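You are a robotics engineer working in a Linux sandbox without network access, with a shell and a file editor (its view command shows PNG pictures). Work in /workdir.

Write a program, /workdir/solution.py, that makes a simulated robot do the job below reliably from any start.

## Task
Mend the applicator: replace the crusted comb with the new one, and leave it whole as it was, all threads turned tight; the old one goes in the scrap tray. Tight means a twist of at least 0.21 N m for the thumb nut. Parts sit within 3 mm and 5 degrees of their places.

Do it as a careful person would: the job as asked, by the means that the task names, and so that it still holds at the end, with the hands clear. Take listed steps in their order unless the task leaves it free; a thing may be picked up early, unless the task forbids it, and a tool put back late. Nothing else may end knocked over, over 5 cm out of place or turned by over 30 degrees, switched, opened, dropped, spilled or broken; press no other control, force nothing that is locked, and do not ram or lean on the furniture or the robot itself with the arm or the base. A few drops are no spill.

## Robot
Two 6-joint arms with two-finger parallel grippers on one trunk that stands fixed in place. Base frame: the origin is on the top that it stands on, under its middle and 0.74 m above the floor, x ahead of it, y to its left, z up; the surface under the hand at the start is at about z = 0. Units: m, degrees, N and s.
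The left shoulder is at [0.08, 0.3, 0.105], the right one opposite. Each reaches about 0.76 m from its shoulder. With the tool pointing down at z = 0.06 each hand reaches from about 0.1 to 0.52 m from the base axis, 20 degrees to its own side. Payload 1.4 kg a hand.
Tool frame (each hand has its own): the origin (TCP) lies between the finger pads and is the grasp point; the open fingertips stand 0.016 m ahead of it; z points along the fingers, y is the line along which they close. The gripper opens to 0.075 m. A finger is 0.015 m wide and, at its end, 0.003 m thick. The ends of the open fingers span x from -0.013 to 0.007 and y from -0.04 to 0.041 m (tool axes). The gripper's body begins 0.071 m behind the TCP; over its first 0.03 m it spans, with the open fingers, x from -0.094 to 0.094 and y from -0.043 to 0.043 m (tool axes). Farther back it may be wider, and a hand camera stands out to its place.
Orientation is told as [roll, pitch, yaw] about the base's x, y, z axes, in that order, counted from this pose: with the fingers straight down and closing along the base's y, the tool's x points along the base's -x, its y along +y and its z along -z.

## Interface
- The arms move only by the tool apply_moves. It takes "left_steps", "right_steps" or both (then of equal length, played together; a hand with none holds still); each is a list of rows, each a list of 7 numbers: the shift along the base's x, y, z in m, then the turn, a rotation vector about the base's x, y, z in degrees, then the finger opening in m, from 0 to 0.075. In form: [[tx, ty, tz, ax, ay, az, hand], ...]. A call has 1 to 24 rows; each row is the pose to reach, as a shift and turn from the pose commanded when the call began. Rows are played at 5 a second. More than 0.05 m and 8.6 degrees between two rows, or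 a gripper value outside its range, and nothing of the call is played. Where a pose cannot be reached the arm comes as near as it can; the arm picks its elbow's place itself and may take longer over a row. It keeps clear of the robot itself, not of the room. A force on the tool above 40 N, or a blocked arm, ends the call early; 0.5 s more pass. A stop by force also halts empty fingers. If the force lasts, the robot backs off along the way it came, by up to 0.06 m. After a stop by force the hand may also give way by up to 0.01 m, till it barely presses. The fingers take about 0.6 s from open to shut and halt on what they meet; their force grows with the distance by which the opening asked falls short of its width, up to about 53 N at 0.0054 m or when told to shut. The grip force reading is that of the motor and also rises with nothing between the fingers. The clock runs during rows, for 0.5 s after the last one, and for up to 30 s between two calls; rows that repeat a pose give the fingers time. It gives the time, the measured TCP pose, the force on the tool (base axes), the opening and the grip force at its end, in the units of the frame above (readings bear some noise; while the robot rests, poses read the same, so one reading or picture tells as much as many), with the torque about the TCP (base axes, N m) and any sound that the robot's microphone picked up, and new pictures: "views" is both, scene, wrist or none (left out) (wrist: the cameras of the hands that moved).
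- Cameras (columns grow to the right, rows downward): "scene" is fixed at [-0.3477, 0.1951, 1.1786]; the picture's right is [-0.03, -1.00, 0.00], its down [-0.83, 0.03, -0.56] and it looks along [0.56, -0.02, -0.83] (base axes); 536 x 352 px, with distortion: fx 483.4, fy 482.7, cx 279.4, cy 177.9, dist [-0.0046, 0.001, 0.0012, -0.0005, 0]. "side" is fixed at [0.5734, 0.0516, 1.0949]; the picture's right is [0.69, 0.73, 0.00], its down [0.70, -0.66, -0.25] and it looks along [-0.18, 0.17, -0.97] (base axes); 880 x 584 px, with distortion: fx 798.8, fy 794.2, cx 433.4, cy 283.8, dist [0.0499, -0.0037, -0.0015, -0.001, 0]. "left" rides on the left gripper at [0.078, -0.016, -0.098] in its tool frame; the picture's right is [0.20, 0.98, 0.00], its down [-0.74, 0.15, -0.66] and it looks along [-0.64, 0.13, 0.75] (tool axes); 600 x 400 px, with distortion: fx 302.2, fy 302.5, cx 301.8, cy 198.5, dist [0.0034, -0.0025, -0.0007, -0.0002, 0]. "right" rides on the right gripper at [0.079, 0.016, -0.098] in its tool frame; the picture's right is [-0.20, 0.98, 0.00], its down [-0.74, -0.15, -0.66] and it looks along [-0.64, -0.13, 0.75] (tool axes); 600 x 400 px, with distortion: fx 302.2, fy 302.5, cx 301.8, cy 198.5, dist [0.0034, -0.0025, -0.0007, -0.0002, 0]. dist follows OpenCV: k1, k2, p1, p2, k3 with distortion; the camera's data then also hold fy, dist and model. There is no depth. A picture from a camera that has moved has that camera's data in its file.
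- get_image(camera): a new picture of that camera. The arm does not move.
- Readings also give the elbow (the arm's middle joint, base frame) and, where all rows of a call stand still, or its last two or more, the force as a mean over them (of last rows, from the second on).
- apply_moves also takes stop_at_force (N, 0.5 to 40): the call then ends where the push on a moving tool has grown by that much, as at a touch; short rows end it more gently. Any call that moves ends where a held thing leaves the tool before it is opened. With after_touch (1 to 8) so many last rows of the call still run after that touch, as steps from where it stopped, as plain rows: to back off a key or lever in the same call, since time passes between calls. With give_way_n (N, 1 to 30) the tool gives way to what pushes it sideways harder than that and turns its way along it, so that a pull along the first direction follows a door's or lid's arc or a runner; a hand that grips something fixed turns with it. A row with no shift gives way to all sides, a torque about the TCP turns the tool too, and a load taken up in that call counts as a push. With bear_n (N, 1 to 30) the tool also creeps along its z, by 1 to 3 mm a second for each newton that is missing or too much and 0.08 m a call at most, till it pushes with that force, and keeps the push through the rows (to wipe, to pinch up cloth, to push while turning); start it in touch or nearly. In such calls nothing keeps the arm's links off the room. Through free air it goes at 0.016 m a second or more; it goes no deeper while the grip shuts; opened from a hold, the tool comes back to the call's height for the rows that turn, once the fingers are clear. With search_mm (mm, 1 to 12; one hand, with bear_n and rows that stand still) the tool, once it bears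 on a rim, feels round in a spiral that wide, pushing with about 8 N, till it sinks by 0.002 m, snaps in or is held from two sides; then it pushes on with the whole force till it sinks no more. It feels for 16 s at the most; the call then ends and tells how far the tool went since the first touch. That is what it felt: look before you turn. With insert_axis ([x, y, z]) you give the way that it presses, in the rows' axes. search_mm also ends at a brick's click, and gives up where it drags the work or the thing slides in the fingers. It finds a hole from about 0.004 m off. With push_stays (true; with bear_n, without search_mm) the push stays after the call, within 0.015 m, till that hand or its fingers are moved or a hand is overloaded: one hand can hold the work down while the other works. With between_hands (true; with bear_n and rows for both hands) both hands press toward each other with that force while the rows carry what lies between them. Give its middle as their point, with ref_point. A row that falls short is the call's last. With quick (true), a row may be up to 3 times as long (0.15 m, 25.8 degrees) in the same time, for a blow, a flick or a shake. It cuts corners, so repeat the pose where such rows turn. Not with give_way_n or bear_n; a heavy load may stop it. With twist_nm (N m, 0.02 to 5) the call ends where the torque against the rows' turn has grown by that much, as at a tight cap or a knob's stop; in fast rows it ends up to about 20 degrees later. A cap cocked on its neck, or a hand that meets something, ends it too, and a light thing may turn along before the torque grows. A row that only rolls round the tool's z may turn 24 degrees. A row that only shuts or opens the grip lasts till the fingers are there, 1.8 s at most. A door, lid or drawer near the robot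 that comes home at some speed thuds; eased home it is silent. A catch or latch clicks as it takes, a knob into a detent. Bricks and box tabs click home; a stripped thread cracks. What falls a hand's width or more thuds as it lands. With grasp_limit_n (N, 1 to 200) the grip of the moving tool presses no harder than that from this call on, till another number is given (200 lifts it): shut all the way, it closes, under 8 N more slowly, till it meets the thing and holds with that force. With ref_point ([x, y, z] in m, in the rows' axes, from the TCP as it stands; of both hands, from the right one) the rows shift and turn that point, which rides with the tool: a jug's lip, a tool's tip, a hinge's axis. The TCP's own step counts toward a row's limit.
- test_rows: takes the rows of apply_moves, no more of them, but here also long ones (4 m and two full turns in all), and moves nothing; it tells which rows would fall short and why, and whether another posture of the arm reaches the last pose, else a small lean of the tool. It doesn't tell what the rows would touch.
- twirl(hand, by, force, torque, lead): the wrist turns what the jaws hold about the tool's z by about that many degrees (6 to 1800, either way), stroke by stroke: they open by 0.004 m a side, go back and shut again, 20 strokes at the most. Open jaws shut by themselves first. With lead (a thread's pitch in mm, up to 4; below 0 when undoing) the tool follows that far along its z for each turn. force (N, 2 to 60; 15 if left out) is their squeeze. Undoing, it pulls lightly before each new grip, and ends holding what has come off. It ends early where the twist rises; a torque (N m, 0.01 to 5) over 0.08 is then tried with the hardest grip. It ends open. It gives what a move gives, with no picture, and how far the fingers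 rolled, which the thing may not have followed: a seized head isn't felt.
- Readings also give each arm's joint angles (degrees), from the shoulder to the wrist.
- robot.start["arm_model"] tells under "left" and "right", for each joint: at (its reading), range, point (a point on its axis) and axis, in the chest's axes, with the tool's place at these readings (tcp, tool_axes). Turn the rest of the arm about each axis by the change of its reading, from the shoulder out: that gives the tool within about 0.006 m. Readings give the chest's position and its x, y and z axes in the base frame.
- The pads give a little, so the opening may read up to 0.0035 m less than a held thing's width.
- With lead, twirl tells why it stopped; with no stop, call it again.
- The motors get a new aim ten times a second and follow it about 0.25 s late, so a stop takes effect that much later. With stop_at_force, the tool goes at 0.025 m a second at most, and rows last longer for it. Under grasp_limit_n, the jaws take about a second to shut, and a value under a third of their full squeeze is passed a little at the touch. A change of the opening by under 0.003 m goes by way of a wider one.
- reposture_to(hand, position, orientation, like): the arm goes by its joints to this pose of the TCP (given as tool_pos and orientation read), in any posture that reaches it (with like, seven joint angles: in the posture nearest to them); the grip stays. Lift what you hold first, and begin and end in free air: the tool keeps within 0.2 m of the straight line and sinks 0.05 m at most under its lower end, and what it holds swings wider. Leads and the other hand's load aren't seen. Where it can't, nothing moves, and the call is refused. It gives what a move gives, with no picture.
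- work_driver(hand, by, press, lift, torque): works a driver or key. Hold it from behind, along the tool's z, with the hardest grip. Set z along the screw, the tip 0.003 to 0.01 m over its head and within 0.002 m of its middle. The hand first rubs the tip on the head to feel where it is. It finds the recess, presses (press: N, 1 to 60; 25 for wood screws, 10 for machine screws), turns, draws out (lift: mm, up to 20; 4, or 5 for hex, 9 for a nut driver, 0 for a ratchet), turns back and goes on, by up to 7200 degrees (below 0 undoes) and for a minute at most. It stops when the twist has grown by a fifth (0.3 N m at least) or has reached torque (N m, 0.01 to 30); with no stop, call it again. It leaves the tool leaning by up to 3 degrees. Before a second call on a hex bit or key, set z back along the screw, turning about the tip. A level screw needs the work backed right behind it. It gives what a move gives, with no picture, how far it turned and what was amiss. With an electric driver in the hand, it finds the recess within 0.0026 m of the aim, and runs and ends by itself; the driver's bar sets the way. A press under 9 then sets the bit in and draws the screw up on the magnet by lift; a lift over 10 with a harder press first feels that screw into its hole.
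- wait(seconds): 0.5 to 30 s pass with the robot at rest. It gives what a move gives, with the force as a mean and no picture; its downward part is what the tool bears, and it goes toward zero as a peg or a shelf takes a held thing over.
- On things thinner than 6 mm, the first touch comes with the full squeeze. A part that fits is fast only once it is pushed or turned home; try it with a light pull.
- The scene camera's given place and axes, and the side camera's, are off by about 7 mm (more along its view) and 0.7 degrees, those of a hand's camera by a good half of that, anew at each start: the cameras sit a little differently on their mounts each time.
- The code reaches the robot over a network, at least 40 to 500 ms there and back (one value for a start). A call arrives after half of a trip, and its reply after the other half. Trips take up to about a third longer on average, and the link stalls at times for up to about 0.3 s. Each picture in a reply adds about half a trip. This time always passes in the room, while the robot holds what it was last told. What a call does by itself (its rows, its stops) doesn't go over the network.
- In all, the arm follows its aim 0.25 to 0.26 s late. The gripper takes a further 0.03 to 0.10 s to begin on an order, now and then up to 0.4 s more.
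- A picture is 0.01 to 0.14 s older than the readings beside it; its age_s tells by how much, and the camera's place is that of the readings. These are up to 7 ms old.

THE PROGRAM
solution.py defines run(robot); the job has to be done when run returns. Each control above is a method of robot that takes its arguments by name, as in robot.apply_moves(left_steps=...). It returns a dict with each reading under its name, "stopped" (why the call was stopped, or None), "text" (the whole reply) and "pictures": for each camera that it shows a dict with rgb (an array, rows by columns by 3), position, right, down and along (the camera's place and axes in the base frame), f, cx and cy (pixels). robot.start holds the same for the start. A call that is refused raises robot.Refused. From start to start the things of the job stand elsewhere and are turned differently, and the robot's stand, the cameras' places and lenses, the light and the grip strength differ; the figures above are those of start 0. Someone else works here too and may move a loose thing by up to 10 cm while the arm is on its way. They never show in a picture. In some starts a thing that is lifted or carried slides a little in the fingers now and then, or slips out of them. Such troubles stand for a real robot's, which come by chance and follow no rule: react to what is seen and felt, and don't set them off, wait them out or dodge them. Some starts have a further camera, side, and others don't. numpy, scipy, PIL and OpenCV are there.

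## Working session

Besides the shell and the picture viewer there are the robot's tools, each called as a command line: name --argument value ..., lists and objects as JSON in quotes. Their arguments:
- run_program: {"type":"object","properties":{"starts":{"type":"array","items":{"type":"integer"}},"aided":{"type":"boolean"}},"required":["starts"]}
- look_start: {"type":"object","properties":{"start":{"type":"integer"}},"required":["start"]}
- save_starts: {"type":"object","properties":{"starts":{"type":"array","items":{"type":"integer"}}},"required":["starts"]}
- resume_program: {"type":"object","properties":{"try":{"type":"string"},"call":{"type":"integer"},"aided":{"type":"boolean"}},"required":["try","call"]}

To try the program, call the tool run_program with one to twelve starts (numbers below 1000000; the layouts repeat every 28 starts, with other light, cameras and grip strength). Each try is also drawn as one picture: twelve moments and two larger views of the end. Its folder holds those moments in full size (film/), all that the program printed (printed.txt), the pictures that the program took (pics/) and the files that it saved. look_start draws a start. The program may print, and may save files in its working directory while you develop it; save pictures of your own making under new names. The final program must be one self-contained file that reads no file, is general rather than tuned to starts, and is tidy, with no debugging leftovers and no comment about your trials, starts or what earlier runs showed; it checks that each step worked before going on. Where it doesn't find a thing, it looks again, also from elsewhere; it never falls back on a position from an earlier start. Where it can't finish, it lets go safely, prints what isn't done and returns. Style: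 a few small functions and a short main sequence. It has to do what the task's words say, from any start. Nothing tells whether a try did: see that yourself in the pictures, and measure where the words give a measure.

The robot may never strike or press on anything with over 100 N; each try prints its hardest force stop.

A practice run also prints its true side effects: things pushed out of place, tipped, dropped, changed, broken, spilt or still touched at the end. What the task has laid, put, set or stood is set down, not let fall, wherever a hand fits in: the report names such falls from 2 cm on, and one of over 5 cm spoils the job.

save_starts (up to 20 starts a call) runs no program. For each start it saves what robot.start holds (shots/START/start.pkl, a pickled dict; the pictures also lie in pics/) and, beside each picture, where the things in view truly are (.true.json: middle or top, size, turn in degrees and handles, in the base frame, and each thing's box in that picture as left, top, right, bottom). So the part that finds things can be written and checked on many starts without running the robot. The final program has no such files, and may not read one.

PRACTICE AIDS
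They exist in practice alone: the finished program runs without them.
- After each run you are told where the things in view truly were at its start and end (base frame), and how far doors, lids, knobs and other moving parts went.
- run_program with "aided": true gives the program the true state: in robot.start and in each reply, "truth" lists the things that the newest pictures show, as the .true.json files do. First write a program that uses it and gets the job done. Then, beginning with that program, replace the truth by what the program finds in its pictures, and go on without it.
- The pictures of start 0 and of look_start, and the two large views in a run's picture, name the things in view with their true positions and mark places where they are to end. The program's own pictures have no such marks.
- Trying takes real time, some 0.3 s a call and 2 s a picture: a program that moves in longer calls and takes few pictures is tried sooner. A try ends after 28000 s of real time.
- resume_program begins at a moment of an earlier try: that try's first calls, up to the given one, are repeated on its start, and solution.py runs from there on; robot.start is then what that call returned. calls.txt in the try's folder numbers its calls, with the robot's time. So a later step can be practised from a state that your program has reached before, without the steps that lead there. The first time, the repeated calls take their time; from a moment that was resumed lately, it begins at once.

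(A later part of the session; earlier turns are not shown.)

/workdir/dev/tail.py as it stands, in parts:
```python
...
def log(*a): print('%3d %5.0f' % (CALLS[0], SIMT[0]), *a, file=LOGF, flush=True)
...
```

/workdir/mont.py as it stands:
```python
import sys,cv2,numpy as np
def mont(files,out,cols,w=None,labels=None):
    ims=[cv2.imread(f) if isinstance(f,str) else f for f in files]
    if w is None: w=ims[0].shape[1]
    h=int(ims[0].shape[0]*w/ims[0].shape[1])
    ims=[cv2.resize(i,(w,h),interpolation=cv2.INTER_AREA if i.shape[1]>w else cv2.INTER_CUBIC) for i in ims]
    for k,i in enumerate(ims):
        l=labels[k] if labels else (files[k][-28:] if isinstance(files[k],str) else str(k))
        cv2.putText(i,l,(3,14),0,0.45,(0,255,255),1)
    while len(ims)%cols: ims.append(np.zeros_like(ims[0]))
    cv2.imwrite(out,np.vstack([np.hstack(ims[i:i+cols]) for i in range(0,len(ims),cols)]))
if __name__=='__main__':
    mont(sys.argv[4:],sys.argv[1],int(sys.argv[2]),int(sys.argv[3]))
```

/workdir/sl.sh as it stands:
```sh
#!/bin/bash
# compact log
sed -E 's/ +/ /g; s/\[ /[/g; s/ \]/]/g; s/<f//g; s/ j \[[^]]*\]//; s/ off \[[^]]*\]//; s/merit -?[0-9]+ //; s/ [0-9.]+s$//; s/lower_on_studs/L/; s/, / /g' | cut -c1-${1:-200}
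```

```bash
cd /workdir && cat > lg.sh <<'E'
#!/bin/bash
# lg.sh run_start from to [width]
awk -v a=$2 -v b=$3 '$1>=a && $1<=b' /workdir/runs/$1/log.txt | /workdir/sl.sh ${4:-150}
E
chmod +x lg.sh; ./lg.sh 017_start20 136 140; ./lg.sh 017_start11 158 163 | grep -E "fit|TRU|SHA"; ./lg.sh 017_start6 183 188| grep -E "fit|TRU|SHA"; ./lg.sh 017_start5 139 148; ./lg.sh 017_start5 282 282 600; python mont.py tmp/m.png 2 800 runs/017_start20/fit140.jpg runs/017_start11/fit163.jpg runs/017_start6/fit188.jpg runs/017_start2/fit196.jpg
```

```text
136 303 l travel<L 30 at [248.6 229.8 119.6] err [-0.6 1.2 -2.7 0.9 0.4 -0.2] F [3.1 -1.1 1.0] Mz -0.08 w 9.5 55.7 
137 303 fit new comb 1 n 202 share 0.77 change [0. 0.1 -0. 0.1 -0. 0.] local [-19.9 28.8 24.5 -0.5 0.6 -179.7]
137 303 fit applicator 2 n 213 share 0.55 change [2. 1.4 -1.2 -0.3 1. -0.5] local [271.7 248.7 -0.1 -0.1 -0.1 -89.5]
137 303 SHARE ('applicator' np.float64(0.69))
137 303 TRUTH new comb [-1. -52. 96.] 0.0 2 mine [-2.4 -51.5 94.6] -0.8
138 306 l slide<settle<L 4 at [299.2 229.2 116.1] err [-1.9 -0.1 -3.1 0.6 0.4 -0.1] F [-2.0 0.2 -3.0] Mz 0.05 w 9.5 55.8 
139 307 l slide<settle<L 1 at [301.2 229.2 118.2] err [0.1 -0.1 -1. 0.3 0.2 0.1] F [-1.5 0.2 -2.0] Mz -0.01 w 9.5 56.1 
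140 307 fit new comb 1 n 203 share 0.77 change [0. -0.1 0. -0.3 0.1 -0.1] local [-19.8 28.8 24.5 -0.6 0.2 -179.8]
140 307 fit applicator 2 n 205 share 0.41 change [-0.6 -1. -0.2 0.1 -0.1 0.2] local [271.7 248.7 -0.1 -0.1 -0.1 -89.3]
140 307 TRUTH new comb [0.9 -1. 96.] 1.0 1 mine [0.1 0.1 94.2] 0.2
140 307 !! FAILED L the applicator is not where it was
140 307 !! FAILED put_on the applicator is not where it was
140 307 > free_hand
158 331 fit new comb 1 n 194 share 0.84 change [0.2 0.7 0.7 0.5 -0. 0.1] local [-19.9 -28.8 24.5 0.7 -0.1 -0.1]
158 331 TRUTH new comb [229.9 47.9 33.] -81.0 0 mine [230.5 42.5 33.7] -80.9
160 336 fit new comb 1 n 194 share 0.80 change [0.1 0. 0.3 0.2 -0. 0.1] local [-19.8 -28.8 24.8 0.9 -0.2 -0.]
160 336 fit applicator 2 n 169 share 0.53 change [3.1 -1. 1.9 0.2 0.2 0.5] local [275.4 154.6 -0.1 -0. 0.1 -88.8]
160 336 SHARE ('applicator' np.float64(0.64))
160 336 TRUTH new comb [1.1 -54. 96.] -1.0 1 mine [2.2 -52.3 95.3] -0.3
163 340 fit new comb 1 n 195 share 0.79 change [0. -0. 0.1 0.2 -0. 0.] local [-19.8 -28.8 24.9 1.1 -0.2 -0.]
163 340 fit applicator 2 n 33 share 0.67 change [-0. -0. -0.1 0. -0. -0.] local [275.4 154.6 -0.1 -0. 0.1 -88.8]
163 340 SHARE ('applicator' 0)
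163 340 TRUTH new comb [-0.9 -0. 95.] -1.0 1 mine [0.4 -0. 92.9] -0.5
185 347 fit clamp bar 1 n 113 share 0.75 change [-0. 0.1 0.4 -0.6 0.2 -0.1] local [-20.5 -0.1 22.3 -1.1 -0.3 0.8]
185 347 fit applicator 3 n 227 share 0.70 change [0.3 -0.1 2.8 -0. -0.1 0.1] local [317.5 200.3 -0.1 -0.1 -0.1 -89.9]
185 347 SHARE ('applicator' np.float64(0.54))
185 347 TRUTH clamp bar [-0. -31. 98.] 1.0 1 mine [-0.4 -30.6 98.4] 0.9
188 350 fit clamp bar 1 n 112 share 0.79 change [0. 0.2 -0. -0.8 -0.1 0.] local [-20.4 0. 22.3 -1.8 -0.4 0.8]
188 350 fit applicator 3 n 191 share 0.71 change [0.1 1. 0.2 -0.2 0.1 -0.2] local [317.5 200.4 -0.1 -0.1 -0.1 -89.9]
188 350 SHARE ('applicator' 0)
188 350 TRUTH clamp bar [1. 0. 94.] 0.0 1 mine [-0.1 -0.1 93.8] -0.1
139 260 fit new comb 1 n 156 share 0.82 change [-0. 0.6 -0.1 -0.4 0.1 -0.1] local [-0.5 28.6 24.5 -0.3 -0.6 -180.]
139 260 TRUTH new comb [382.1 -77.9 41.] -59.0 0 mine [377.5 -79.3 40.5] -57.5
139 260 > set_down
141 267 r travel<set_down 25 at [201.9 124.8 66.6] err [-1.1 0.9 -3.1 -0.3 -0.1 0.] F [-2.5 -3.5 -1.0] Mz -0.05 w 9.3 57.8 
142 267 fit new comb 1 n 156 share 0.85 change [0.1 0.1 2.8 0.2 -0.3 -0.1] local [-0.4 28.7 27.3 -0.2 0.3 180.]
142 267 TRUTH new comb [71.2 -152.1 37.] -12.0 1 mine [63.6 -146.5 39.] -10.5
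142 267 SHARE_OF ('table' 0 np.float64(1.0))
143 269 r slide<set_down 7 at [201.9 124.5 47.2] err [-1.2 0.5 22.8 1.7 -0.2 -0.1] F [2.7 6.7 8.3] Mz -0.02 w 9.3 58.3 
143 269 !! FAILED set_down the new comb did not come down
143 269 !! FAILED put_on the new comb did not come down
143 269 > free_hand
144 272 r slide<riseree_hand 10 at [203.9 126.5 90.8] err [2. 2.1 -6.3 -0.6 0.2 0.1] F [4.8 10.0 1.4] Mz 0.05 w 9.3 58.1 
145 272 fit new comb 1 n 155 share 0.84 change [-0. 0.1 0. -0.4 -0.1 -0.] local [-0.4 28.7 27.3 -0.3 0.9 180.]
145 272 TRUTH new comb [69.2 -151.1 60.] -12.0 4 mine [60.3 -144.3 63.3] -10.6
145 272 > set_down
146 278 r travel<set_down 20 at [112.5 104.2 70.9] err [1.2 -0.3 -1.8 -0. -0.5 0.1] F [0.4 5.0 0.2] Mz -0.01 w 9.3 58.3 
147 278 fit new comb 1 n 156 share 0.80 change [0.1 -0. 0.2 -0.3 0.1 0.] local [-0.3 28.7 27.5 -0.2 1.4 180.]
147 278 TRUTH new comb [71.7 -220. 40.] -71.0 1 mine [63.3 -218. 43.] -69.2
147 278 SHARE_OF ('table' 0 np.float64(1.0))
148 280 r slide<set_down 7 at [111.5 103. 44.8] err [0.1 -1.7 19.8 0.3 -0.3 0.1] F [-0.6 -2.7 10.0] Mz -0.05 w 9.3 57.6 
148 280 !! FAILED set_down the new comb did not come down
148 280 !! FAILED free_hand the new comb did not come down
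148 280 > free_hand
282 478 l travel<recognise 23 at [155.2 273.7 117.7] err [-46.1 20.3 -19.1 23.7 -24.5 -151.4] F [1.0 0.1 1.2] Mz -0.04 w 75.1 0.0 {'left hand out of reach approached as far as the arm can': "row 2 (row 2: the arm would meet the robot's body; short by 0.01 m and 4.0 degrees)"}
282 478 !! FAILED recognise the arm fell short
282 478 !! FAILED find the arm fell short
282 478 !! FAILED find_again the arm fell short
282 478 > free_hand
```

View /workdir/tmp/m.png

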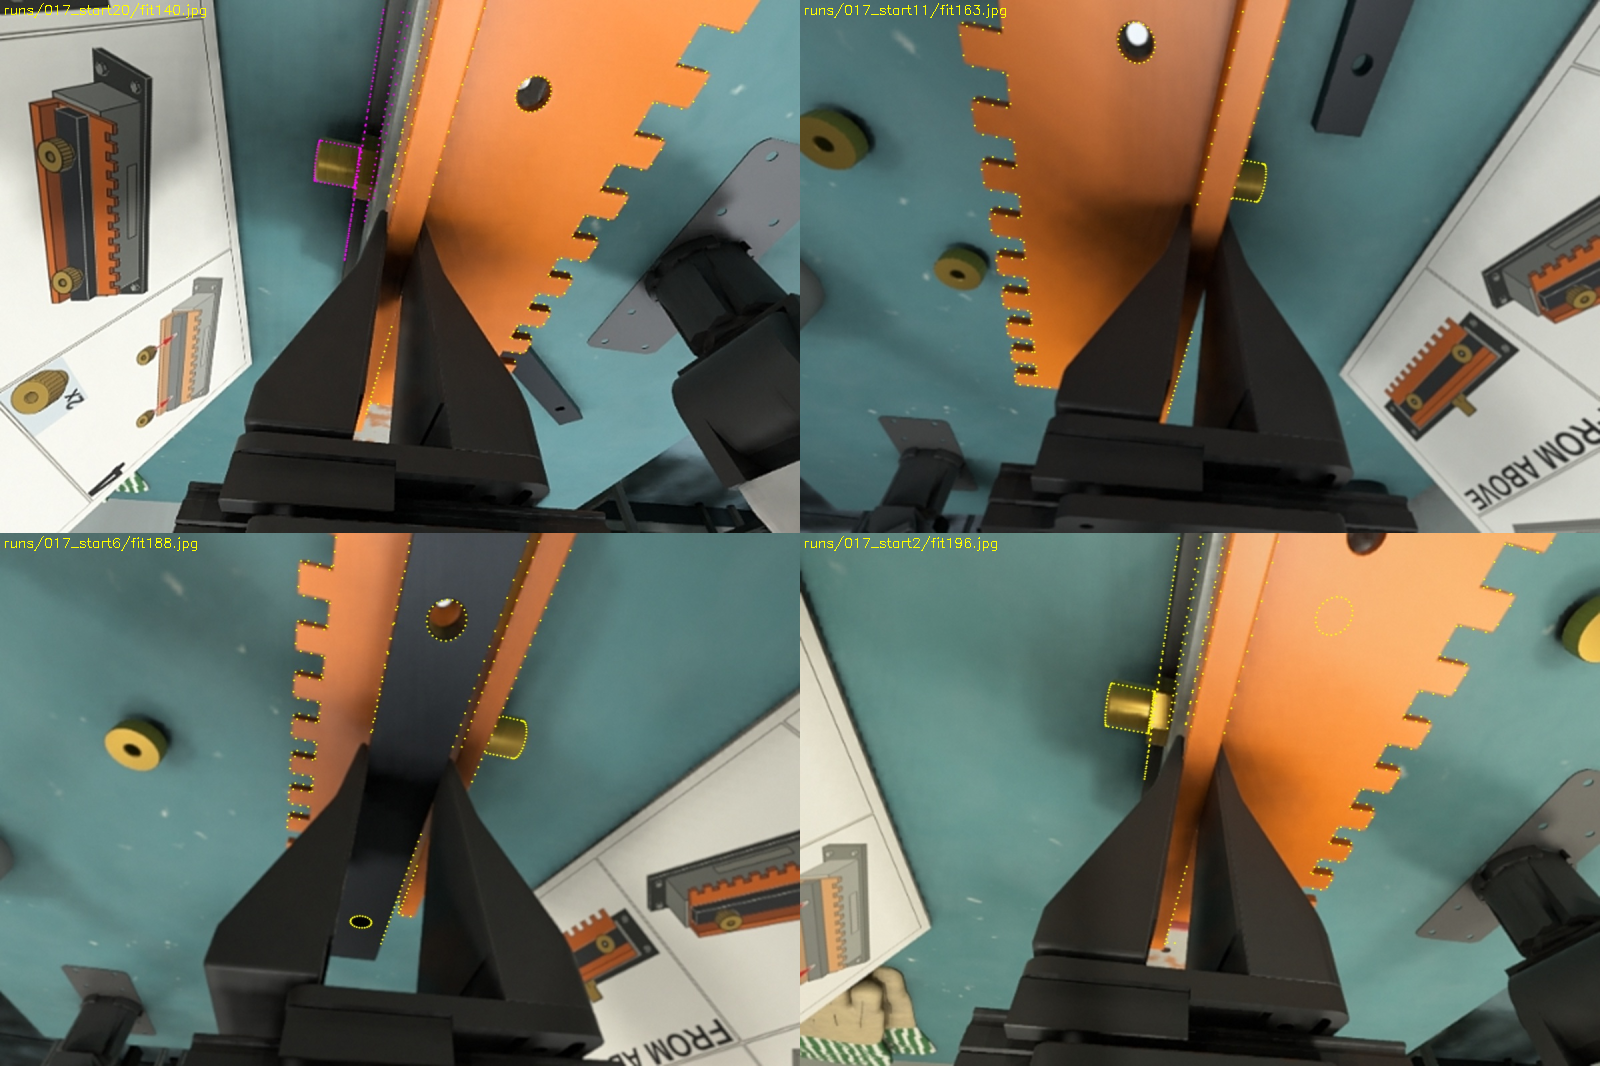

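```bash
cd /workdir && wc -l src/* dev/*.py && cat src/a_core.py
```

```text
   406 src/a_core.py
   161 src/b_arm.py
   256 src/c_job.py
   316 src/d_steps.py
    19 dev/a1.py
    14 dev/a2.py
    11 dev/a3.py
    60 dev/a4.py
    17 dev/a5.py
    39 dev/a6.py
     8 dev/a7.py
    20 dev/a8.py
    28 dev/b0.py
    21 dev/b1.py
    14 dev/b2.py
    38 dev/base0.py
    64 dev/c0.py
    15 dev/c1.py
    19 dev/c2.py
     4 dev/c3.py
    15 dev/e1.py
     5 dev/e2.py
    20 dev/e3.py
    60 dev/exp0.py
    25 dev/fake.py
    26 dev/head.py
     6 dev/sub.py
    13 dev/sum.py
    91 dev/tail.py
   154 dev/vis0.py
     4 dev/x1.py
     7 dev/x2.py
    26 dev/x3.py
    57 dev/x4.py
    11 dev/x5.py
  2050 total
"""Mend the applicator: nuts and bar off, crusted comb into the tray, new comb, bar and nuts on.

Things are spotted by their colour, then placed exactly by fitting their edges in a hand camera's
picture. The same fit learns how far the arm and its camera lie from what the readings say.
Lengths are in mm and angles in degrees; poses are 4x4 matrices.
"""
from functools import partial
from itertools import accumulate, product

import cv2
import numpy as np
from numpy.linalg import inv, norm
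from scipy.spatial.distance import cdist
from scipy.spatial.transform import Rotation

RANDOM = np.random.default_rng(0)


class Failed(Exception):
    """A step did not work."""


# ---------------------------------------------------------------- poses

def pose(shift=(0, 0, 0), turn=(0, 0, 0)):
    """Poses from shifts and rotation vectors."""
    shift, turn = np.broadcast_arrays(np.asarray(shift, float), np.radians(turn))
    T = np.zeros(shift.shape[:-1] + (4, 4))
    T[..., :3, :3] = Rotation.from_rotvec(turn.reshape(-1, 3).copy()).as_matrix().reshape(*turn.shape, 3)
    T[..., :3, 3], T[..., 3, 3] = shift, 1
    return T


def flat(x=0, y=0, z=0, yaw=0):
    """Level poses."""
    x, y, z, yaw = np.broadcast_arrays(x, y, z, yaw)
    return pose(np.stack([x, y, z], -1), yaw[..., None] * [0, 0, 1])


def pitched(angles):
    return pose(turn=np.multiply.outer(angles, (0, 1, 0)))


def yaw_of(T):
    return np.degrees(np.arctan2(T[..., 1, 0], T[..., 0, 0]))


def tilt_of(T):
    return np.degrees(np.arccos(T[..., 2, 2].clip(-1, 1)))


def gap(a, b):
    """The shift and the turn that take pose b to pose a."""
    shift, R = (a - b)[..., :3, 3], a[..., :3, :3] @ b[..., :3, :3].swapaxes(-1, -2)
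    turn = Rotation.from_matrix(R.reshape(-1, 3, 3)).as_rotvec().reshape(shift.shape)
    return np.concatenate([shift, np.degrees(turn)], -1)


def nudged(T, by):
    """Poses shifted, and turned about their own origin: the reverse of gap."""
    return pose(T[..., :3, 3] + by[..., :3], by[..., 3:]) @ pose(-T[..., :3, 3]) @ T


def moved(T, points):
    return points @ T[..., :3, :3].swapaxes(-1, -2) + T[..., None, :3, 3]


def grid(*axes):
    return np.array(list(product(*axes)), float)


DOWN = pitched(180)
ATTITUDES = np.concatenate([flat(yaw=np.arange(count) * 360 / count) @ pitched(30 * i)
                            for i, count in enumerate((1, 6, 10, 12, 10, 6, 1))])


# ---------------------------------------------------------------- shapes

def line(a, b, spacing=4):
    """Samples of an edge: rows of point and direction."""
    along = np.subtract(b, a)
    count = max(1, round(norm(along) / spacing))
    return np.c_[a + np.outer((np.arange(count) + .5) / count, along), np.tile(along / norm(along), (count, 1))]


def ring(x, y, z, radius):
    a = np.linspace(0, 2 * np.pi, int(12 + 2.5 * radius), endpoint=False)
    return np.c_[x + radius * np.cos(a), y + radius * np.sin(a), z + 0 * a, -np.sin(a), np.cos(a), 0 * a]


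def patch(x, y0, y1, z):
    return grid(np.linspace(-x, x, 9), np.linspace(y0, y1, 4), [z])


def border(x, y0, y1, z):
    return np.r_[grid(np.linspace(-x, x, 9), (y0, y1), [z]), grid((-x, x), np.linspace(y0, y1, 7)[1:-1], [z])]


class Shape:
    """Boxes (two corners), upright rods (x, y, foot, top, radius), further edges, and colour marks."""

    def __init__(self, boxes=(), rods=(), edges=(), marks=(), creased=True):
        self.boxes, self.rods, self.marks = np.reshape(boxes, (-1, 2, 3)).astype(float), rods, marks
        self.edges = np.vstack([np.zeros((0, 6)), *edges, *(self.box_edges() if creased else ())])
        self.blocks = np.reshape([*self.boxes, *([(x - r, y - r, a), (x + r, y + r, b)] for x, y, a, b, r in rods)],
                                 (-1, 2, 3))
        self.points = self.outline((0, 0, 999))[:, :3]
        self.middle = (self.points.min(0) + self.points.max(0)) / 2

    def box_edges(self):
        """Those edges of the boxes that are creases of the whole shape."""
        for box, axis, i, j in product(self.boxes, range(3), range(2), range(2)):
            samples = line(*(box[np.roll([k, i, j], axis), range(3)] for k in range(2)))
            around = (samples[:, None, :3] + np.roll(grid([.01], (-.1, .1), (-.1, .1)), axis, 1))[:, :, None]
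            filled = ((around > self.boxes[:, 0]) & (around < self.boxes[:, 1])).all(-1).any(-1)
            yield samples[filled.sum(1) % 2 == 1]

    def outline(self, eye):
        edges = [self.edges]
        for x, y, foot, top, r in self.rods:
            edges += [ring(x, y, foot, r), ring(x, y, top, r)]
            way = complex(eye[0] - x, eye[1] - y)
            for sign in (-1, 1):
                side = complex(x, y) + r * np.exp(1j * (np.angle(way) + sign * np.arccos(r / max(r, abs(way)))))
                edges.append(line((side.real, side.imag, foot), (side.real, side.imag, top), 2))
        return np.vstack(edges)

    def hides(self, points, eye, skin=.15):
        ray, hidden = eye - points + 1e-9, np.zeros(len(points), bool)
        for low, high in self.boxes:
            a, b = (low + skin - points) / ray, (high - skin - points) / ray
            hidden |= np.minimum(a, b).max(1).clip(0) < np.maximum(a, b).min(1).clip(None, 1)
        for x, y, foot, top, r in self.rods:
            enter, leave = np.sort(([[foot + skin], [top - skin]] - points[:, 2]) / ray[:, 2], 0).clip(0)
            start, way = points[:, :2] - (x, y), ray[:, :2]
            nearest = np.clip(-(start * way).sum(1) / (way * way).sum(1), enter, leave)
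            hidden |= (enter < leave) & (norm(start + nearest[:, None] * way, axis=1) < r - skin)
        return hidden

    def grounded(self, poses):
        """These poses, raised or lowered till the shape just touches the table."""
        return flat(z=-moved(poses, self.points)[..., 2].min(-1)) @ poses

    def distance(self, points):
        outside = abs(points[..., None, :] - self.blocks.mean(1)) - np.ptp(self.blocks, axis=1) / 2
        return (norm(outside.clip(0), axis=-1) + outside.max(-1).clip(None, 0)).min(-1)


# Every origin is at the foot, midway between the holes; x runs along the part, y toward the comb's rib.
STUDS, STUD_TOP, PITCH = (-70, 70), 84, 1.25
COMB_SEAT, BAR_SEAT, NUT_SEAT, THREAD_END = 55, 60, 72, 79
BODY = Shape(
    boxes=[((-135, -30, 0), (135, 44.3, 7.6)), ((-109.6, -22, 7.6), (109.6, 35.7, 54.8))],
    rods=[(x, 0, COMB_SEAT, STUD_TOP - .8, 3.75) for x in STUDS],
    edges=[ring(x, y, 11.7, 4.8) for x in (-123, 123) for y in (-17.5, 31.6)] + [ring(x, 0, STUD_TOP, 3) for x in STUDS],
    marks=[('brass', .5, np.r_[ring(-70, 0, 88, 9), ring(70, 0, 88, 9)][::4, :3]),
           ('brass', .1, grid((-4, 4), (48, 58), [32])), ('dark', .2, patch(45, -6, 6, 72)),
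           ('table', -.8, patch(118, -26, 32, 30)), ('table', .3, border(160, -70, 70, 25)),
           ('brass', -.6, grid((-100, -40, -20, 20, 40, 100), (-12, 12), [88]))])
FITTING = Shape(rods=[(0, 0, 45, 65, 10)])
COMB = Shape(
    boxes=[((-105, -34.8, 0), (105, 33.7, 4.8)), ((-103, 24, 0), (103, 33.7, 22)),
           *(((x - 5, -46, 0), (x + 5, -34, 4.8)) for x in range(-100, 101, 20))],
    edges=[ring(x, 0, 4.8, 5) for x in STUDS],
    marks=[('own', .8, patch(100, -32, 30, 7)), ('own', -.8, border(114, -52, 44, 10)),
           ('table', .2, border(120, -60, 55, 8))])
BAR = Shape(
    boxes=[((-104.7, -12.85, 0), (104.7, 12.85, 11.85))], edges=[ring(x, 0, 11.85, 5) for x in STUDS],
    marks=[('own', .7, patch(100, -9, 9, 8)), ('own', -.6, border(114, -24, 24, 6)),
           ('table', .3, border(118, -28, 28, 6))])
NUT = Shape(
    rods=[(0, 0, 6.9, 17.8, 14.35), (0, 0, 0, 6.9, 8)], edges=[ring(0, 0, z, 4.4) for z in (0, 17.8)],
    marks=[('own', .8, ring(0, 0, 14, 10)[::2, :3]), ('own', -.8, ring(0, 0, 12, 22)[::4, :3]),
           ('table', .2, ring(0, 0, 10, 27)[::5, :3])])
TRAY_FLOOR = 4
TRAY = Shape(
    boxes=[((-135, -70, 0), (135, 70, TRAY_FLOOR)), *(((-135, y, 0), (135, y + 3, 30)) for y in (-70, 67)),
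           *(((x, -70, 0), (x + 3, 70, 30)) for x in (-135, 132))],
    edges=[line(*(np.array(ends) * (sign, sign, 1))) for sign in (-1, 1) for z in (1, 29.5)
           for ends in ([(-120, 70, z), (120, 70, z)], [(135, -55, z), (135, 55, z)])], creased=False,
    marks=[('own', .9, patch(126, -62, 62, 17)), ('own', -.8, border(146, -82, 82, 17)),
           ('table', -.8, patch(126, -62, 62, 17)), ('table', .1, border(160, -95, 95, 15))])
BOARD = pose((0, -96, 2), (62, 0, 0))
DRAWINGS = np.vstack([line(*ends, 14)[:, :3] for ends in (
    ((-38, 228, 0), (30, 212, 0)), ((-38, 217, 0), (30, 201, 0)), ((-42, 86, 0), (26, 68, 0)),
    ((95, 75, 0), (165, 75, 0)), ((95, 53, 0), (165, 53, 0)))])
LEAFLET = Shape(
    boxes=[((-210, z * .53 - 96, z), (210, 96 - z * .2, z + 27)) for z in range(0, 265, 27)],
    marks=[('orange', .4, moved(BOARD, DRAWINGS)), ('own', .2, moved(BOARD, patch(170, 40, 260, 0))),
           ('own', .4, moved(BOARD, border(202, 8, 289, 0))), ('own', -.3, moved(BOARD, border(220, -10, 307, 0))),
           ('table', -.8, moved(BOARD, patch(202, 8, 289, 0))), ('table', .2, moved(BOARD, patch(200, -25, -8, 0)))])

# The outlines of the left hand's shut fingers as its camera sees them, in tool axes; the right hand mirrors them.
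FINGERS = (np.array([[-10.04, -24.54, -61.67], [5.73, -24.86, -61.41], [5.77, -24.79, -53.61], [5.64, -7.29, -11.48],
                     [5.34, -2.39, 16.81], [2.98, -.1, 18.62], [-11.94, .36, 9.53], [-55.28, -2.36, -39.51]]),
           np.array([[-46.23, 2.16, -29.42], [-7.05, .11, 14.83], [4.61, .43, 16.3], [5.97, 2.64, 15.68],
                     [6.12, 7.32, -11.58], [5.68, 23.18, -48.25], [4.21, 24.9, -67.68]]))


# ---------------------------------------------------------------- pictures

# Bounds on log(red / green), log(blue / green) and log(green / the table's green).
COLOURS = {'table': ((-9, -.19), (-.25, .25), (-9, 9)), 'orange': ((.3, 9), (-9, -.24), (-.7, 9)),
           'red': ((.3, 9), (-.25, .3), (-9, 9)), 'brass': ((-.12, .33), (-9, -.18), (-9, 9)),
           'white': ((-.17, .15), (-.2, .15), (.15, 9)), 'dark': ((-.19, .15), (-.15, .2), (-9, -.05)),
           'grey': ((-.17, .35), (-.35, .12), (-.25, .5))}


class View:
    """An undistorted picture with its camera's pose, its colours and its gradients."""

    def __init__(self, picture):
        self.pose = pose(1000 * np.array(picture['position']))
        self.pose[:3, :3] = np.transpose([picture['right'], picture['down'], picture['along']])
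        self.focal = np.array([picture['f'], picture.get('fy', picture['f'])])
        self.centre = np.array([picture['cx'], picture['cy']])
        lens = np.vstack([np.c_[np.diag(self.focal), self.centre], [0, 0, 1]])
        rgb = cv2.undistort(np.float32(picture['rgb']), lens, np.array(picture.get('dist', [0] * 5), float))
        smooth = cv2.GaussianBlur(16 * np.sqrt(rgb + 10), (0, 0), .8)
        self.gradients = [cv2.Sobel(smooth, cv2.CV_32F, *order) / 8 for order in ((1, 0), (0, 1))]
        red, green, blue = cv2.split(2 * np.log(smooth))
        tones = red - green, blue - green, green - np.median(green[red - green <= max(-.2, (red - green).min())])
        self.colours = {name: np.prod([(np.minimum(tone - low, high - tone) / .1 + .5).clip(0, 1)
                                       for tone, (low, high) in zip(tones, bounds)], 0)
                        for name, bounds in COLOURS.items()}
        self.open = np.pad(np.ones(np.subtract(red.shape, 6), np.uint8), 3)

    def pixels(self, points):
        return points[..., :2] / points[..., 2:].clip(1) * self.focal + self.centre

    def index(self, pixels):
        rows, columns = self.open.shape
        return (pixels[..., 1] + .5).clip(0, rows - 1).astype(int), (pixels[..., 0] + .5).clip(0, columns - 1).astype(int)

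    def colour_at(self, colour, points):
        at = self.index(self.pixels(moved(inv(self.pose), points)))
        return self.colours[colour][at] * self.open[at]

    def share_of(self, colour, points):
        """The share of this colour among those of the points that are in the picture."""
        shown = self.open[self.index(self.pixels(moved(inv(self.pose), points)))]
        return (self.colour_at(colour, points).sum() + 1) / (shown.sum() + 1)

    def likeness(self, thing, poses):
        """How well the colours agree with the thing lying at each of these poses: about 1 at best."""
        return sum(weight * self.colour_at(thing.colour if colour == 'own' else colour, moved(poses, points)).mean(-1)
                   for colour, weight, points in thing.shape.marks)

    def edge_strength(self, pixels, normals):
        """How sharply the colour changes across these normals (one for each row of pixels)."""
        gx, gy = (cv2.remap(g, np.float32(pixels), None, cv2.INTER_LINEAR) for g in self.gradients)
        nx, ny = np.float32(normals).T[..., None, None]
        return (norm(gx * nx + gy * ny, axis=-1) - norm(gx * ny - gy * nx, axis=-1)).clip(0) * self.open[self.index(pixels)]

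    def nearest_edges(self, pixels, normals, reach):
        """How far along each normal the likeliest edge lies, and how clear it is."""
        steps = np.arange(-reach, reach + .01, .25)
        strength = self.edge_strength(pixels[:, None] + steps[:, None] * normals[:, None], normals)
        strength = cv2.GaussianBlur(strength, (9, 1), 1.5)
        peaks = strength[:, 1:-1] * (strength[:, 1:-1] >= strength[:, :-2]) * (strength[:, 1:-1] > strength[:, 2:])
        best = (peaks / (peaks + 4) * np.exp(-1.4 * (steps[1:-1] / reach) ** 2)).argmax(1)
        peak = peaks[range(len(best)), best]
        return steps[1:-1][best], peak ** 2 / (peak ** 2 + 9)


# ---------------------------------------------------------------- what is known

class Belief:
    """Corrections to all poses, six numbers for each, with their joint covariance."""

    def __init__(self):
        self.mean, self.cov = np.zeros(0), np.zeros((0, 0))

    def add(self, doubt):
        self.mean, self.cov = np.pad(self.mean, (0, 6)), np.pad(self.cov, (0, 6))
        slot = slice(len(self.mean) - 6, len(self.mean))
        self.loosen(slot, doubt)
        return slot

    def loosen(self, slot, doubt):
        self.cov[slot, slot] += np.diag(np.square(doubt) + np.full(6, 1e-6))

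    def forget(self, slot, doubt):
        self.mean[slot] = self.cov[slot] = self.cov[:, slot] = 0
        self.loosen(slot, doubt)

    def state(self):
        return self.mean.copy(), self.cov.copy()

    def restore(self, state):
        self.mean, self.cov = map(np.copy, state)


class Thing:
    """A shape at an uncertain pose, on the table (no parent), on another thing, or in a hand."""

    def __init__(self, belief, name, shape=None, colour=None, seat=None):
        self.belief, self.name, self.shape, self.colour = belief, name, shape, colour
        self.slot, self.seat = belief.add(0), seat
        self.parent = self.rest = self.doubt = None

    def put(self, parent, rest, doubt):
        self.parent, self.rest, self.doubt = parent, rest, doubt
        self.belief.forget(self.slot, doubt)
        return self

    def local(self, state=None):
        own = (self.belief.mean if state is None else state)[..., self.slot]
        return self.rest @ pose(own[..., :3], own[..., 3:])

    def pose(self, state=None):
        return self.parent.pose(state) @ self.local(state) if self.parent else self.local(state)

    def middle(self):
        return moved(self.pose(), self.shape.middle[None])[0]


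class EdgeFit:
    """Fits the edges of some things to a hand camera's picture, within what the belief allows."""
    NOISE = 2.

    def __init__(self, view, camera, things, blockers):
        self.view, self.camera, self.things, self.blockers = view, camera, things, blockers
        self.belief = camera.belief
        self.prior = inv(self.belief.cov)

    def visible(self, state):
        camera, edges = self.camera.pose(state), []
        blockers = [(other.shape, inv(other.pose(state)) @ camera) for other in self.blockers]
        for thing in self.things:
            T = inv(camera) @ thing.pose(state)
            outline = thing.shape.outline(inv(T)[:3, 3])
            points = moved(T, outline[:, :3])
            shown = (points[:, 2] > 20) & (self.view.open[self.view.index(self.view.pixels(points))] > 0)
            for shape, eye in blockers:
                shown &= ~shape.hides(moved(eye, points), eye[:3, 3])
            edges.append(outline[shown])
        return edges

    def project(self, edges, states, along=0.):
        to_camera = inv(self.camera.pose(states))
        return np.concatenate([self.view.pixels(moved(to_camera @ thing.pose(states), e[:, :3] + along * e[:, 3:]))
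                               for thing, e in zip(self.things, edges)], -2)

    def normals(self, edges, state):
        tangents = self.project(edges, state, .1) - self.project(edges, state)
        return tangents[:, ::-1] * [-1, 1] / (norm(tangents, axis=1, keepdims=True) + 1e-12)

    def guesses(self, count=8):
        """The believed state, and the best of many drawn around it."""
        mean, root = self.belief.mean, np.linalg.cholesky(self.belief.cov)
        edges = self.visible(mean)
        edges = [e[::1 + sum(map(len, edges)) // 250] for e in edges]
        if sum(map(len, edges)) < 12:
            return [mean]
        normals = self.normals(edges, mean)

        def scores(draws):
            strength = self.view.edge_strength(self.project(edges, mean + draws @ root.T).swapaxes(0, 1), normals)
            return (strength / (strength + 4)).mean(0)
        draws = RANDOM.normal(0, RANDOM.uniform(.1, 1.8, (5000, 1)), (5000, len(mean)))
        spread = self.project(edges, mean + draws[:50] @ root.T).std(0).mean()
        if spread < 2:
            return [mean]
        draws = draws[:int(60 * spread ** 2)]
        draws = draws[np.argsort(-scores(draws))[:3 * count]]
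        for pixels in (4, 2):
            near = draws[:, None] + RANDOM.normal(0, min(.5, pixels / spread), (len(draws), 40, len(mean)))
            near[:, 0] = draws
            score = scores(near.reshape(-1, len(mean))).reshape(len(draws), -1)
            draws = near[range(len(draws)), score.argmax(1)]
        return [mean, *(mean + draws[np.argsort(-score.max(1))[:min(count, int(spread / 2))]] @ root.T)]

    def refine(self, state):
        """An iterated Kalman update from this guess: its merit, the share of edges met, mean and covariance."""
        for reach in (7, 5, 3, 2, 2):
            edges = self.visible(state)
            if sum(map(len, edges)) < 12:
                return -np.inf, 0, None, None
            normals = self.normals(edges, state)
            pixels = self.project(edges, state + 1e-3 * np.eye(len(state) + 1, len(state), -1))
            slopes = ((pixels[1:] - pixels[0]) * normals).sum(-1).T / 1e-3
            offsets, clearness = self.view.nearest_edges(pixels[0], normals, reach)
            misses = offsets
            for _ in range(4):
                weights = clearness / (1 + (4 * misses / reach) ** 2) / self.NOISE ** 2
                information = self.prior + slopes.T * weights @ slopes
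                step = np.linalg.solve(information, slopes.T @ (weights * offsets) + self.prior @ (self.belief.mean - state))
                misses = offsets - slopes @ step
            state = state + step
        met, change = clearness * np.exp(-misses ** 2), state - self.belief.mean
        return (met - .3).sum() - change @ self.prior @ change / 2, met.mean(), state, inv(information)

    def best(self):
        return max(map(self.refine, self.guesses()), key=lambda fit: fit[0])

    def share(self):
        return self.refine(self.belief.mean)[1]

    def apply(self):
        """Takes the best fit into the belief if it meets enough of the edges. Gives its merit, or else 0."""
        merit, share, mean, cov = self.best()
        if share < .42:
            return 0
        self.belief.restore((mean, (cov + cov.T) / 2))
        return max(merit, .1)
```

```bash
cd /workdir && cat src/b_arm.py
```

```text
# ---------------------------------------------------------------- arms

WIDE = 75


class Arm:
    """One arm. It truly stands where its joints, each off by an unknown angle, put it, give or take some slop."""
    JOINTS = [0, 1, 3, 4, 5, 6]
    FINGER_SPHERES = ((3, 1.5, 13.5, 2.5), (-6, 1.5, 12.5, 2.5), (2, 2.5, 4, 4), (-13, 2.5, 3, 4), (0, 3, -11, 6),
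                      (-12, 3, -12, 6), (-24, 3, -12, 6), (-25, 6, -48, 26))

    def __init__(self, robot, side, belief):
        self.robot, self.side, self.belief, self.held, self.opening = robot, side, belief, None, WIDE
        self.mirror = np.array([1, 1 if side == 'left' else -1, 1])
        model, chest = robot.start['arm_model'][side], pose(1000 * np.array(robot.start['chest position']))
        chest[:3, :3] = np.transpose(robot.start['chest axes'])
        self.home, limits, pivots, axes = (np.array(model[k])[self.JOINTS] for k in ('at', 'range', 'point', 'axis'))
        self.low, self.high = limits[:, 0] + [3, 3, 20, 1, 3, 6], limits[:, 1] - [3, 3, 10, 1, 3, 6]
        self.pivots, self.axes = moved(chest, 1000 * pivots), axes @ chest[:3, :3].T
        self.tool = chest @ pose(1000 * np.array(model['tcp']),
                                 Rotation.from_matrix(np.transpose(model['tool_axes'])).as_rotvec(degrees=True))
        self.levers = np.radians(np.cross(self.axes, self.tool[:3, 3] - self.pivots))
        self.offsets, self.slop = belief.add([.4, .7, .7, 2.5, 2.5, 2.5]), belief.add([3, 3, 4, .5, .5, .5])
        self.note(robot.start)
        self.aim = self.seen_at = self.read
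        self.camera = Thing(belief, 'camera').put(self, inv(self.read) @ View(robot.start['pictures'][side]).pose,
                                                  [2.5, 2.5, 5, .3, .3, .3])
        outline = [line(a, b, 2) for finger in self.fingers(WIDE) for a, b in zip(finger, finger[1:])]
        self.jaws = Thing(belief, 'fingers', Shape(edges=outline)).put(self, pose(), 0)
        self.parked = self.raised(40, 230, -40)

    def note(self, reply):
        self.reply, self.width, self.torque = reply, 1000 * reply[self.side + '_opening'], reply[self.side + '_moment'][2]
        turn = Rotation.from_euler('xyz', reply[self.side + '_orientation'], degrees=True).as_rotvec(degrees=True)
        self.read = pose(1000 * np.array(reply[self.side + '_tool_pos']), turn) @ DOWN
        self.q = np.array(reply[self.side + '_joint angles'])[self.JOINTS]
        slopes = self.slopes(self.q)
        self.q += np.linalg.solve(slopes @ slopes.T + .1 * np.eye(6), slopes @ gap(self.read, self.reading(self.q)))

    def links(self, q):
        turns = pose(self.pivots, self.axes * (q - self.home)[..., None]) @ pose(-self.pivots)
        return np.stack(list(accumulate(np.moveaxis(turns, -3, 0), np.matmul)), -3)

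    def reading(self, q):
        return self.links(q)[..., -1, :, :] @ self.tool

    def slopes(self, q):
        links = self.links(q)
        axes = (links[..., :3, :3] @ self.axes[..., None])[..., 0]
        levers = (links[..., -1:, :, :] @ self.tool)[..., :3, 3] - moved(links, self.pivots[:, None])[..., 0, :]
        return np.concatenate([np.radians(np.cross(axes, levers)), axes], -1)

    def pose(self, state=None, q=None):
        """The tool's true pose."""
        state = self.belief.mean if state is None else state
        offsets, slop = state[..., self.offsets], state[..., self.slop]
        tool = self.reading((self.q if q is None else q) + offsets)
        return pose(slop[..., :3] - offsets @ self.levers) @ tool @ pose(turn=slop[..., 3:])

    def solve(self, goals):
        """Joint angles for these true poses. Where one is out of reach, the tool leans to get there."""
        def bearing(T):
            return np.degrees(np.arctan2(T[..., 1, 3] - self.pivots[0, 1], T[..., 0, 3] - self.pivots[0, 0]))
        swing = bearing(goals) - bearing(self.tool)
        q = np.zeros(swing.shape + (6,)) + self.home
        q[..., 0] += swing * self.axes[0, 2]
        q[..., 5] = (q[..., 5] + (yaw_of(goals) - yaw_of(self.tool) - swing) * np.sign(self.axes[5, 2]) + 180) % 360 - 180
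        weights = np.array([1, 1, 1, .4, .4, 3])
        for _ in range(14):
            q = q.clip(self.low, self.high)
            slopes, miss = self.slopes(q) * weights, gap(goals, self.pose(q=q)) * weights
            for _ in range(3):
                step = np.linalg.solve(slopes @ slopes.swapaxes(-1, -2) + .01 * np.eye(6), slopes @ miss[..., None])[..., 0]
                slopes = slopes * ~((q <= self.low) & (step < 0) | (q >= self.high) & (step > 0))[..., None]
            q = q + step / (abs(step).max(-1, keepdims=True) / 20).clip(1)
        return q.clip(self.low, self.high)

    def raised(self, bearing, reach, yaw):
        """Joint angles that hold the hand high over the table; the angles count outward."""
        bearing, yaw = bearing * self.mirror[1], yaw * self.mirror[1]
        return self.solve(flat(*self.pivots[0, :2], yaw=bearing) @ flat(reach, 0, 230, yaw - bearing) @ DOWN)

    def fingers(self, opening):
        return [(finger + [0, sign * opening / 2, 0]) * self.mirror for finger, sign in zip(FINGERS, (-1, 1))]

    def spheres(self, q, opening, load=None):
        """Centres and radii of spheres that cover the arm beyond its shoulder, the hand and its load."""
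        pivots = moved(self.links(q), self.pivots[:, None])[..., 0, :]
        limbs = np.stack([np.interp([1.6, 2, 2.3, 2.6, 3, 4, 5], range(6), row) for row in np.eye(6)], 1) @ pivots
        hand = [(78, -16 * self.mirror[1], -105, 28), *grid((-70, -20), (-42, 0, 42), [-98], [30]),
                *((x, sign * (opening / 2 + y), z, r) for sign in (-1, 1) for x, y, z, r in self.FINGER_SPHERES)]
        if load:
            hand += [(*point, 1) for point in moved(load.local(), load.shape.points[::16])]
        hand = np.array(hand)
        return np.concatenate([limbs, moved(self.pose(q=q), hand[:, :3])], -2), np.r_[[42] * 7, hand[:, 3]]

    def view(self, picture=None):
        """A picture from the hand's camera, with the hand itself masked out."""
        view = View(picture or self.robot.get_image(camera=self.side)['pictures'][self.side])
        way, self.seen_at = gap(self.read, self.seen_at), self.read
        self.belief.loosen(self.slop, (.5 + norm(way) / 120) * np.array([1, 1, 1, .25, .25, .25]))
        if self.width > WIDE - 1:
            EdgeFit(view, self.camera, [self.jaws], []).apply()
        hand = np.zeros_like(view.open)
        hand[int(.79 * len(hand)):] = 1
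        for finger in self.fingers(self.width):
            cv2.fillPoly(hand, [np.int32(view.pixels(moved(inv(self.camera.local()), finger)))], 1)
        view.open[cv2.dilate(hand, np.ones((11, 11))) > 0] = 0
        view.pose = self.camera.pose()
        return view

    def play(self, aims, openings=None):
        """Goes through these poses, given as they will be read."""
        openings = np.broadcast_to(self.opening if openings is None else openings, len(aims))
        for part in np.array_split(np.arange(len(aims)), -(-len(aims) // 24)):
            rows = np.c_[gap(np.array(aims)[part], self.aim), openings[part]] / [1000, 1000, 1000, 1, 1, 1, 1000]
            try:
                self.note(self.robot.apply_moves(**{self.side + '_steps': rows.tolist()}))
            except self.robot.Refused as refusal:
                raise Failed(f'a move was refused: {refusal}')
            self.aim, self.opening = aims[part[-1]], openings[part[-1]]
            if self.reply['stopped'] or any(key.startswith(self.side + ' hand') for key in self.reply):
                self.aim = self.read
                raise Failed(self.reply['stopped'] or 'the arm fell short')

    def follow(self, path, pace=30, opening=None):
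        """Goes along a path of joint angles, by about this many mm a row."""
        fine = np.stack([np.interp(np.linspace(0, len(path) - 1, 2000), range(len(path)), q) for q in np.transpose(path)], 1)
        aims = self.reading(fine)
        aims = nudged(aims, np.linspace(gap(self.aim, aims[0]), 0, len(aims)))
        steps = gap(aims[1:], aims[:-1])
        rows = np.cumsum(np.maximum(norm(steps[:, :3], axis=1) / pace, norm(steps[:, 3:], axis=1) / 7.5) + 1e-9)
        ends = np.linspace(0, rows[-1], int(rows[-1]) + 2)[1:]
        self.play(aims[1 + np.searchsorted(rows, ends).clip(None, len(rows) - 1)], opening)

    def slide(self, goal, pace=15, opening=None):
        """Goes straight to a true pose."""
        way = np.linspace(0, gap(goal, self.pose()), 5)[1:]
        self.follow([self.q, *self.solve(nudged(self.pose(), way))], pace, opening)

    def rise(self, height, pace=15):
        self.slide(flat(z=height) @ self.pose(), pace)

    def allow_for(self, miss):
        """From now on, leads every aim by most of what the arm has just missed one by."""
        self.aim = nudged(self.aim, .6 * miss.clip(-4, 4))

    def settle(self, goal, within=1.5):
        """Goes to a true pose, and makes up for what friction and load leave over."""
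        self.slide(goal)
        for _ in range(5):
            miss = gap(self.read, self.reading(self.solve(goal)))
            if norm(miss * [1, 1, .5, .5, .5, 1]) < within:
                return
            self.allow_for(miss)
            self.slide(goal)

    def grip(self, opening):
        self.play([self.aim], opening)
```

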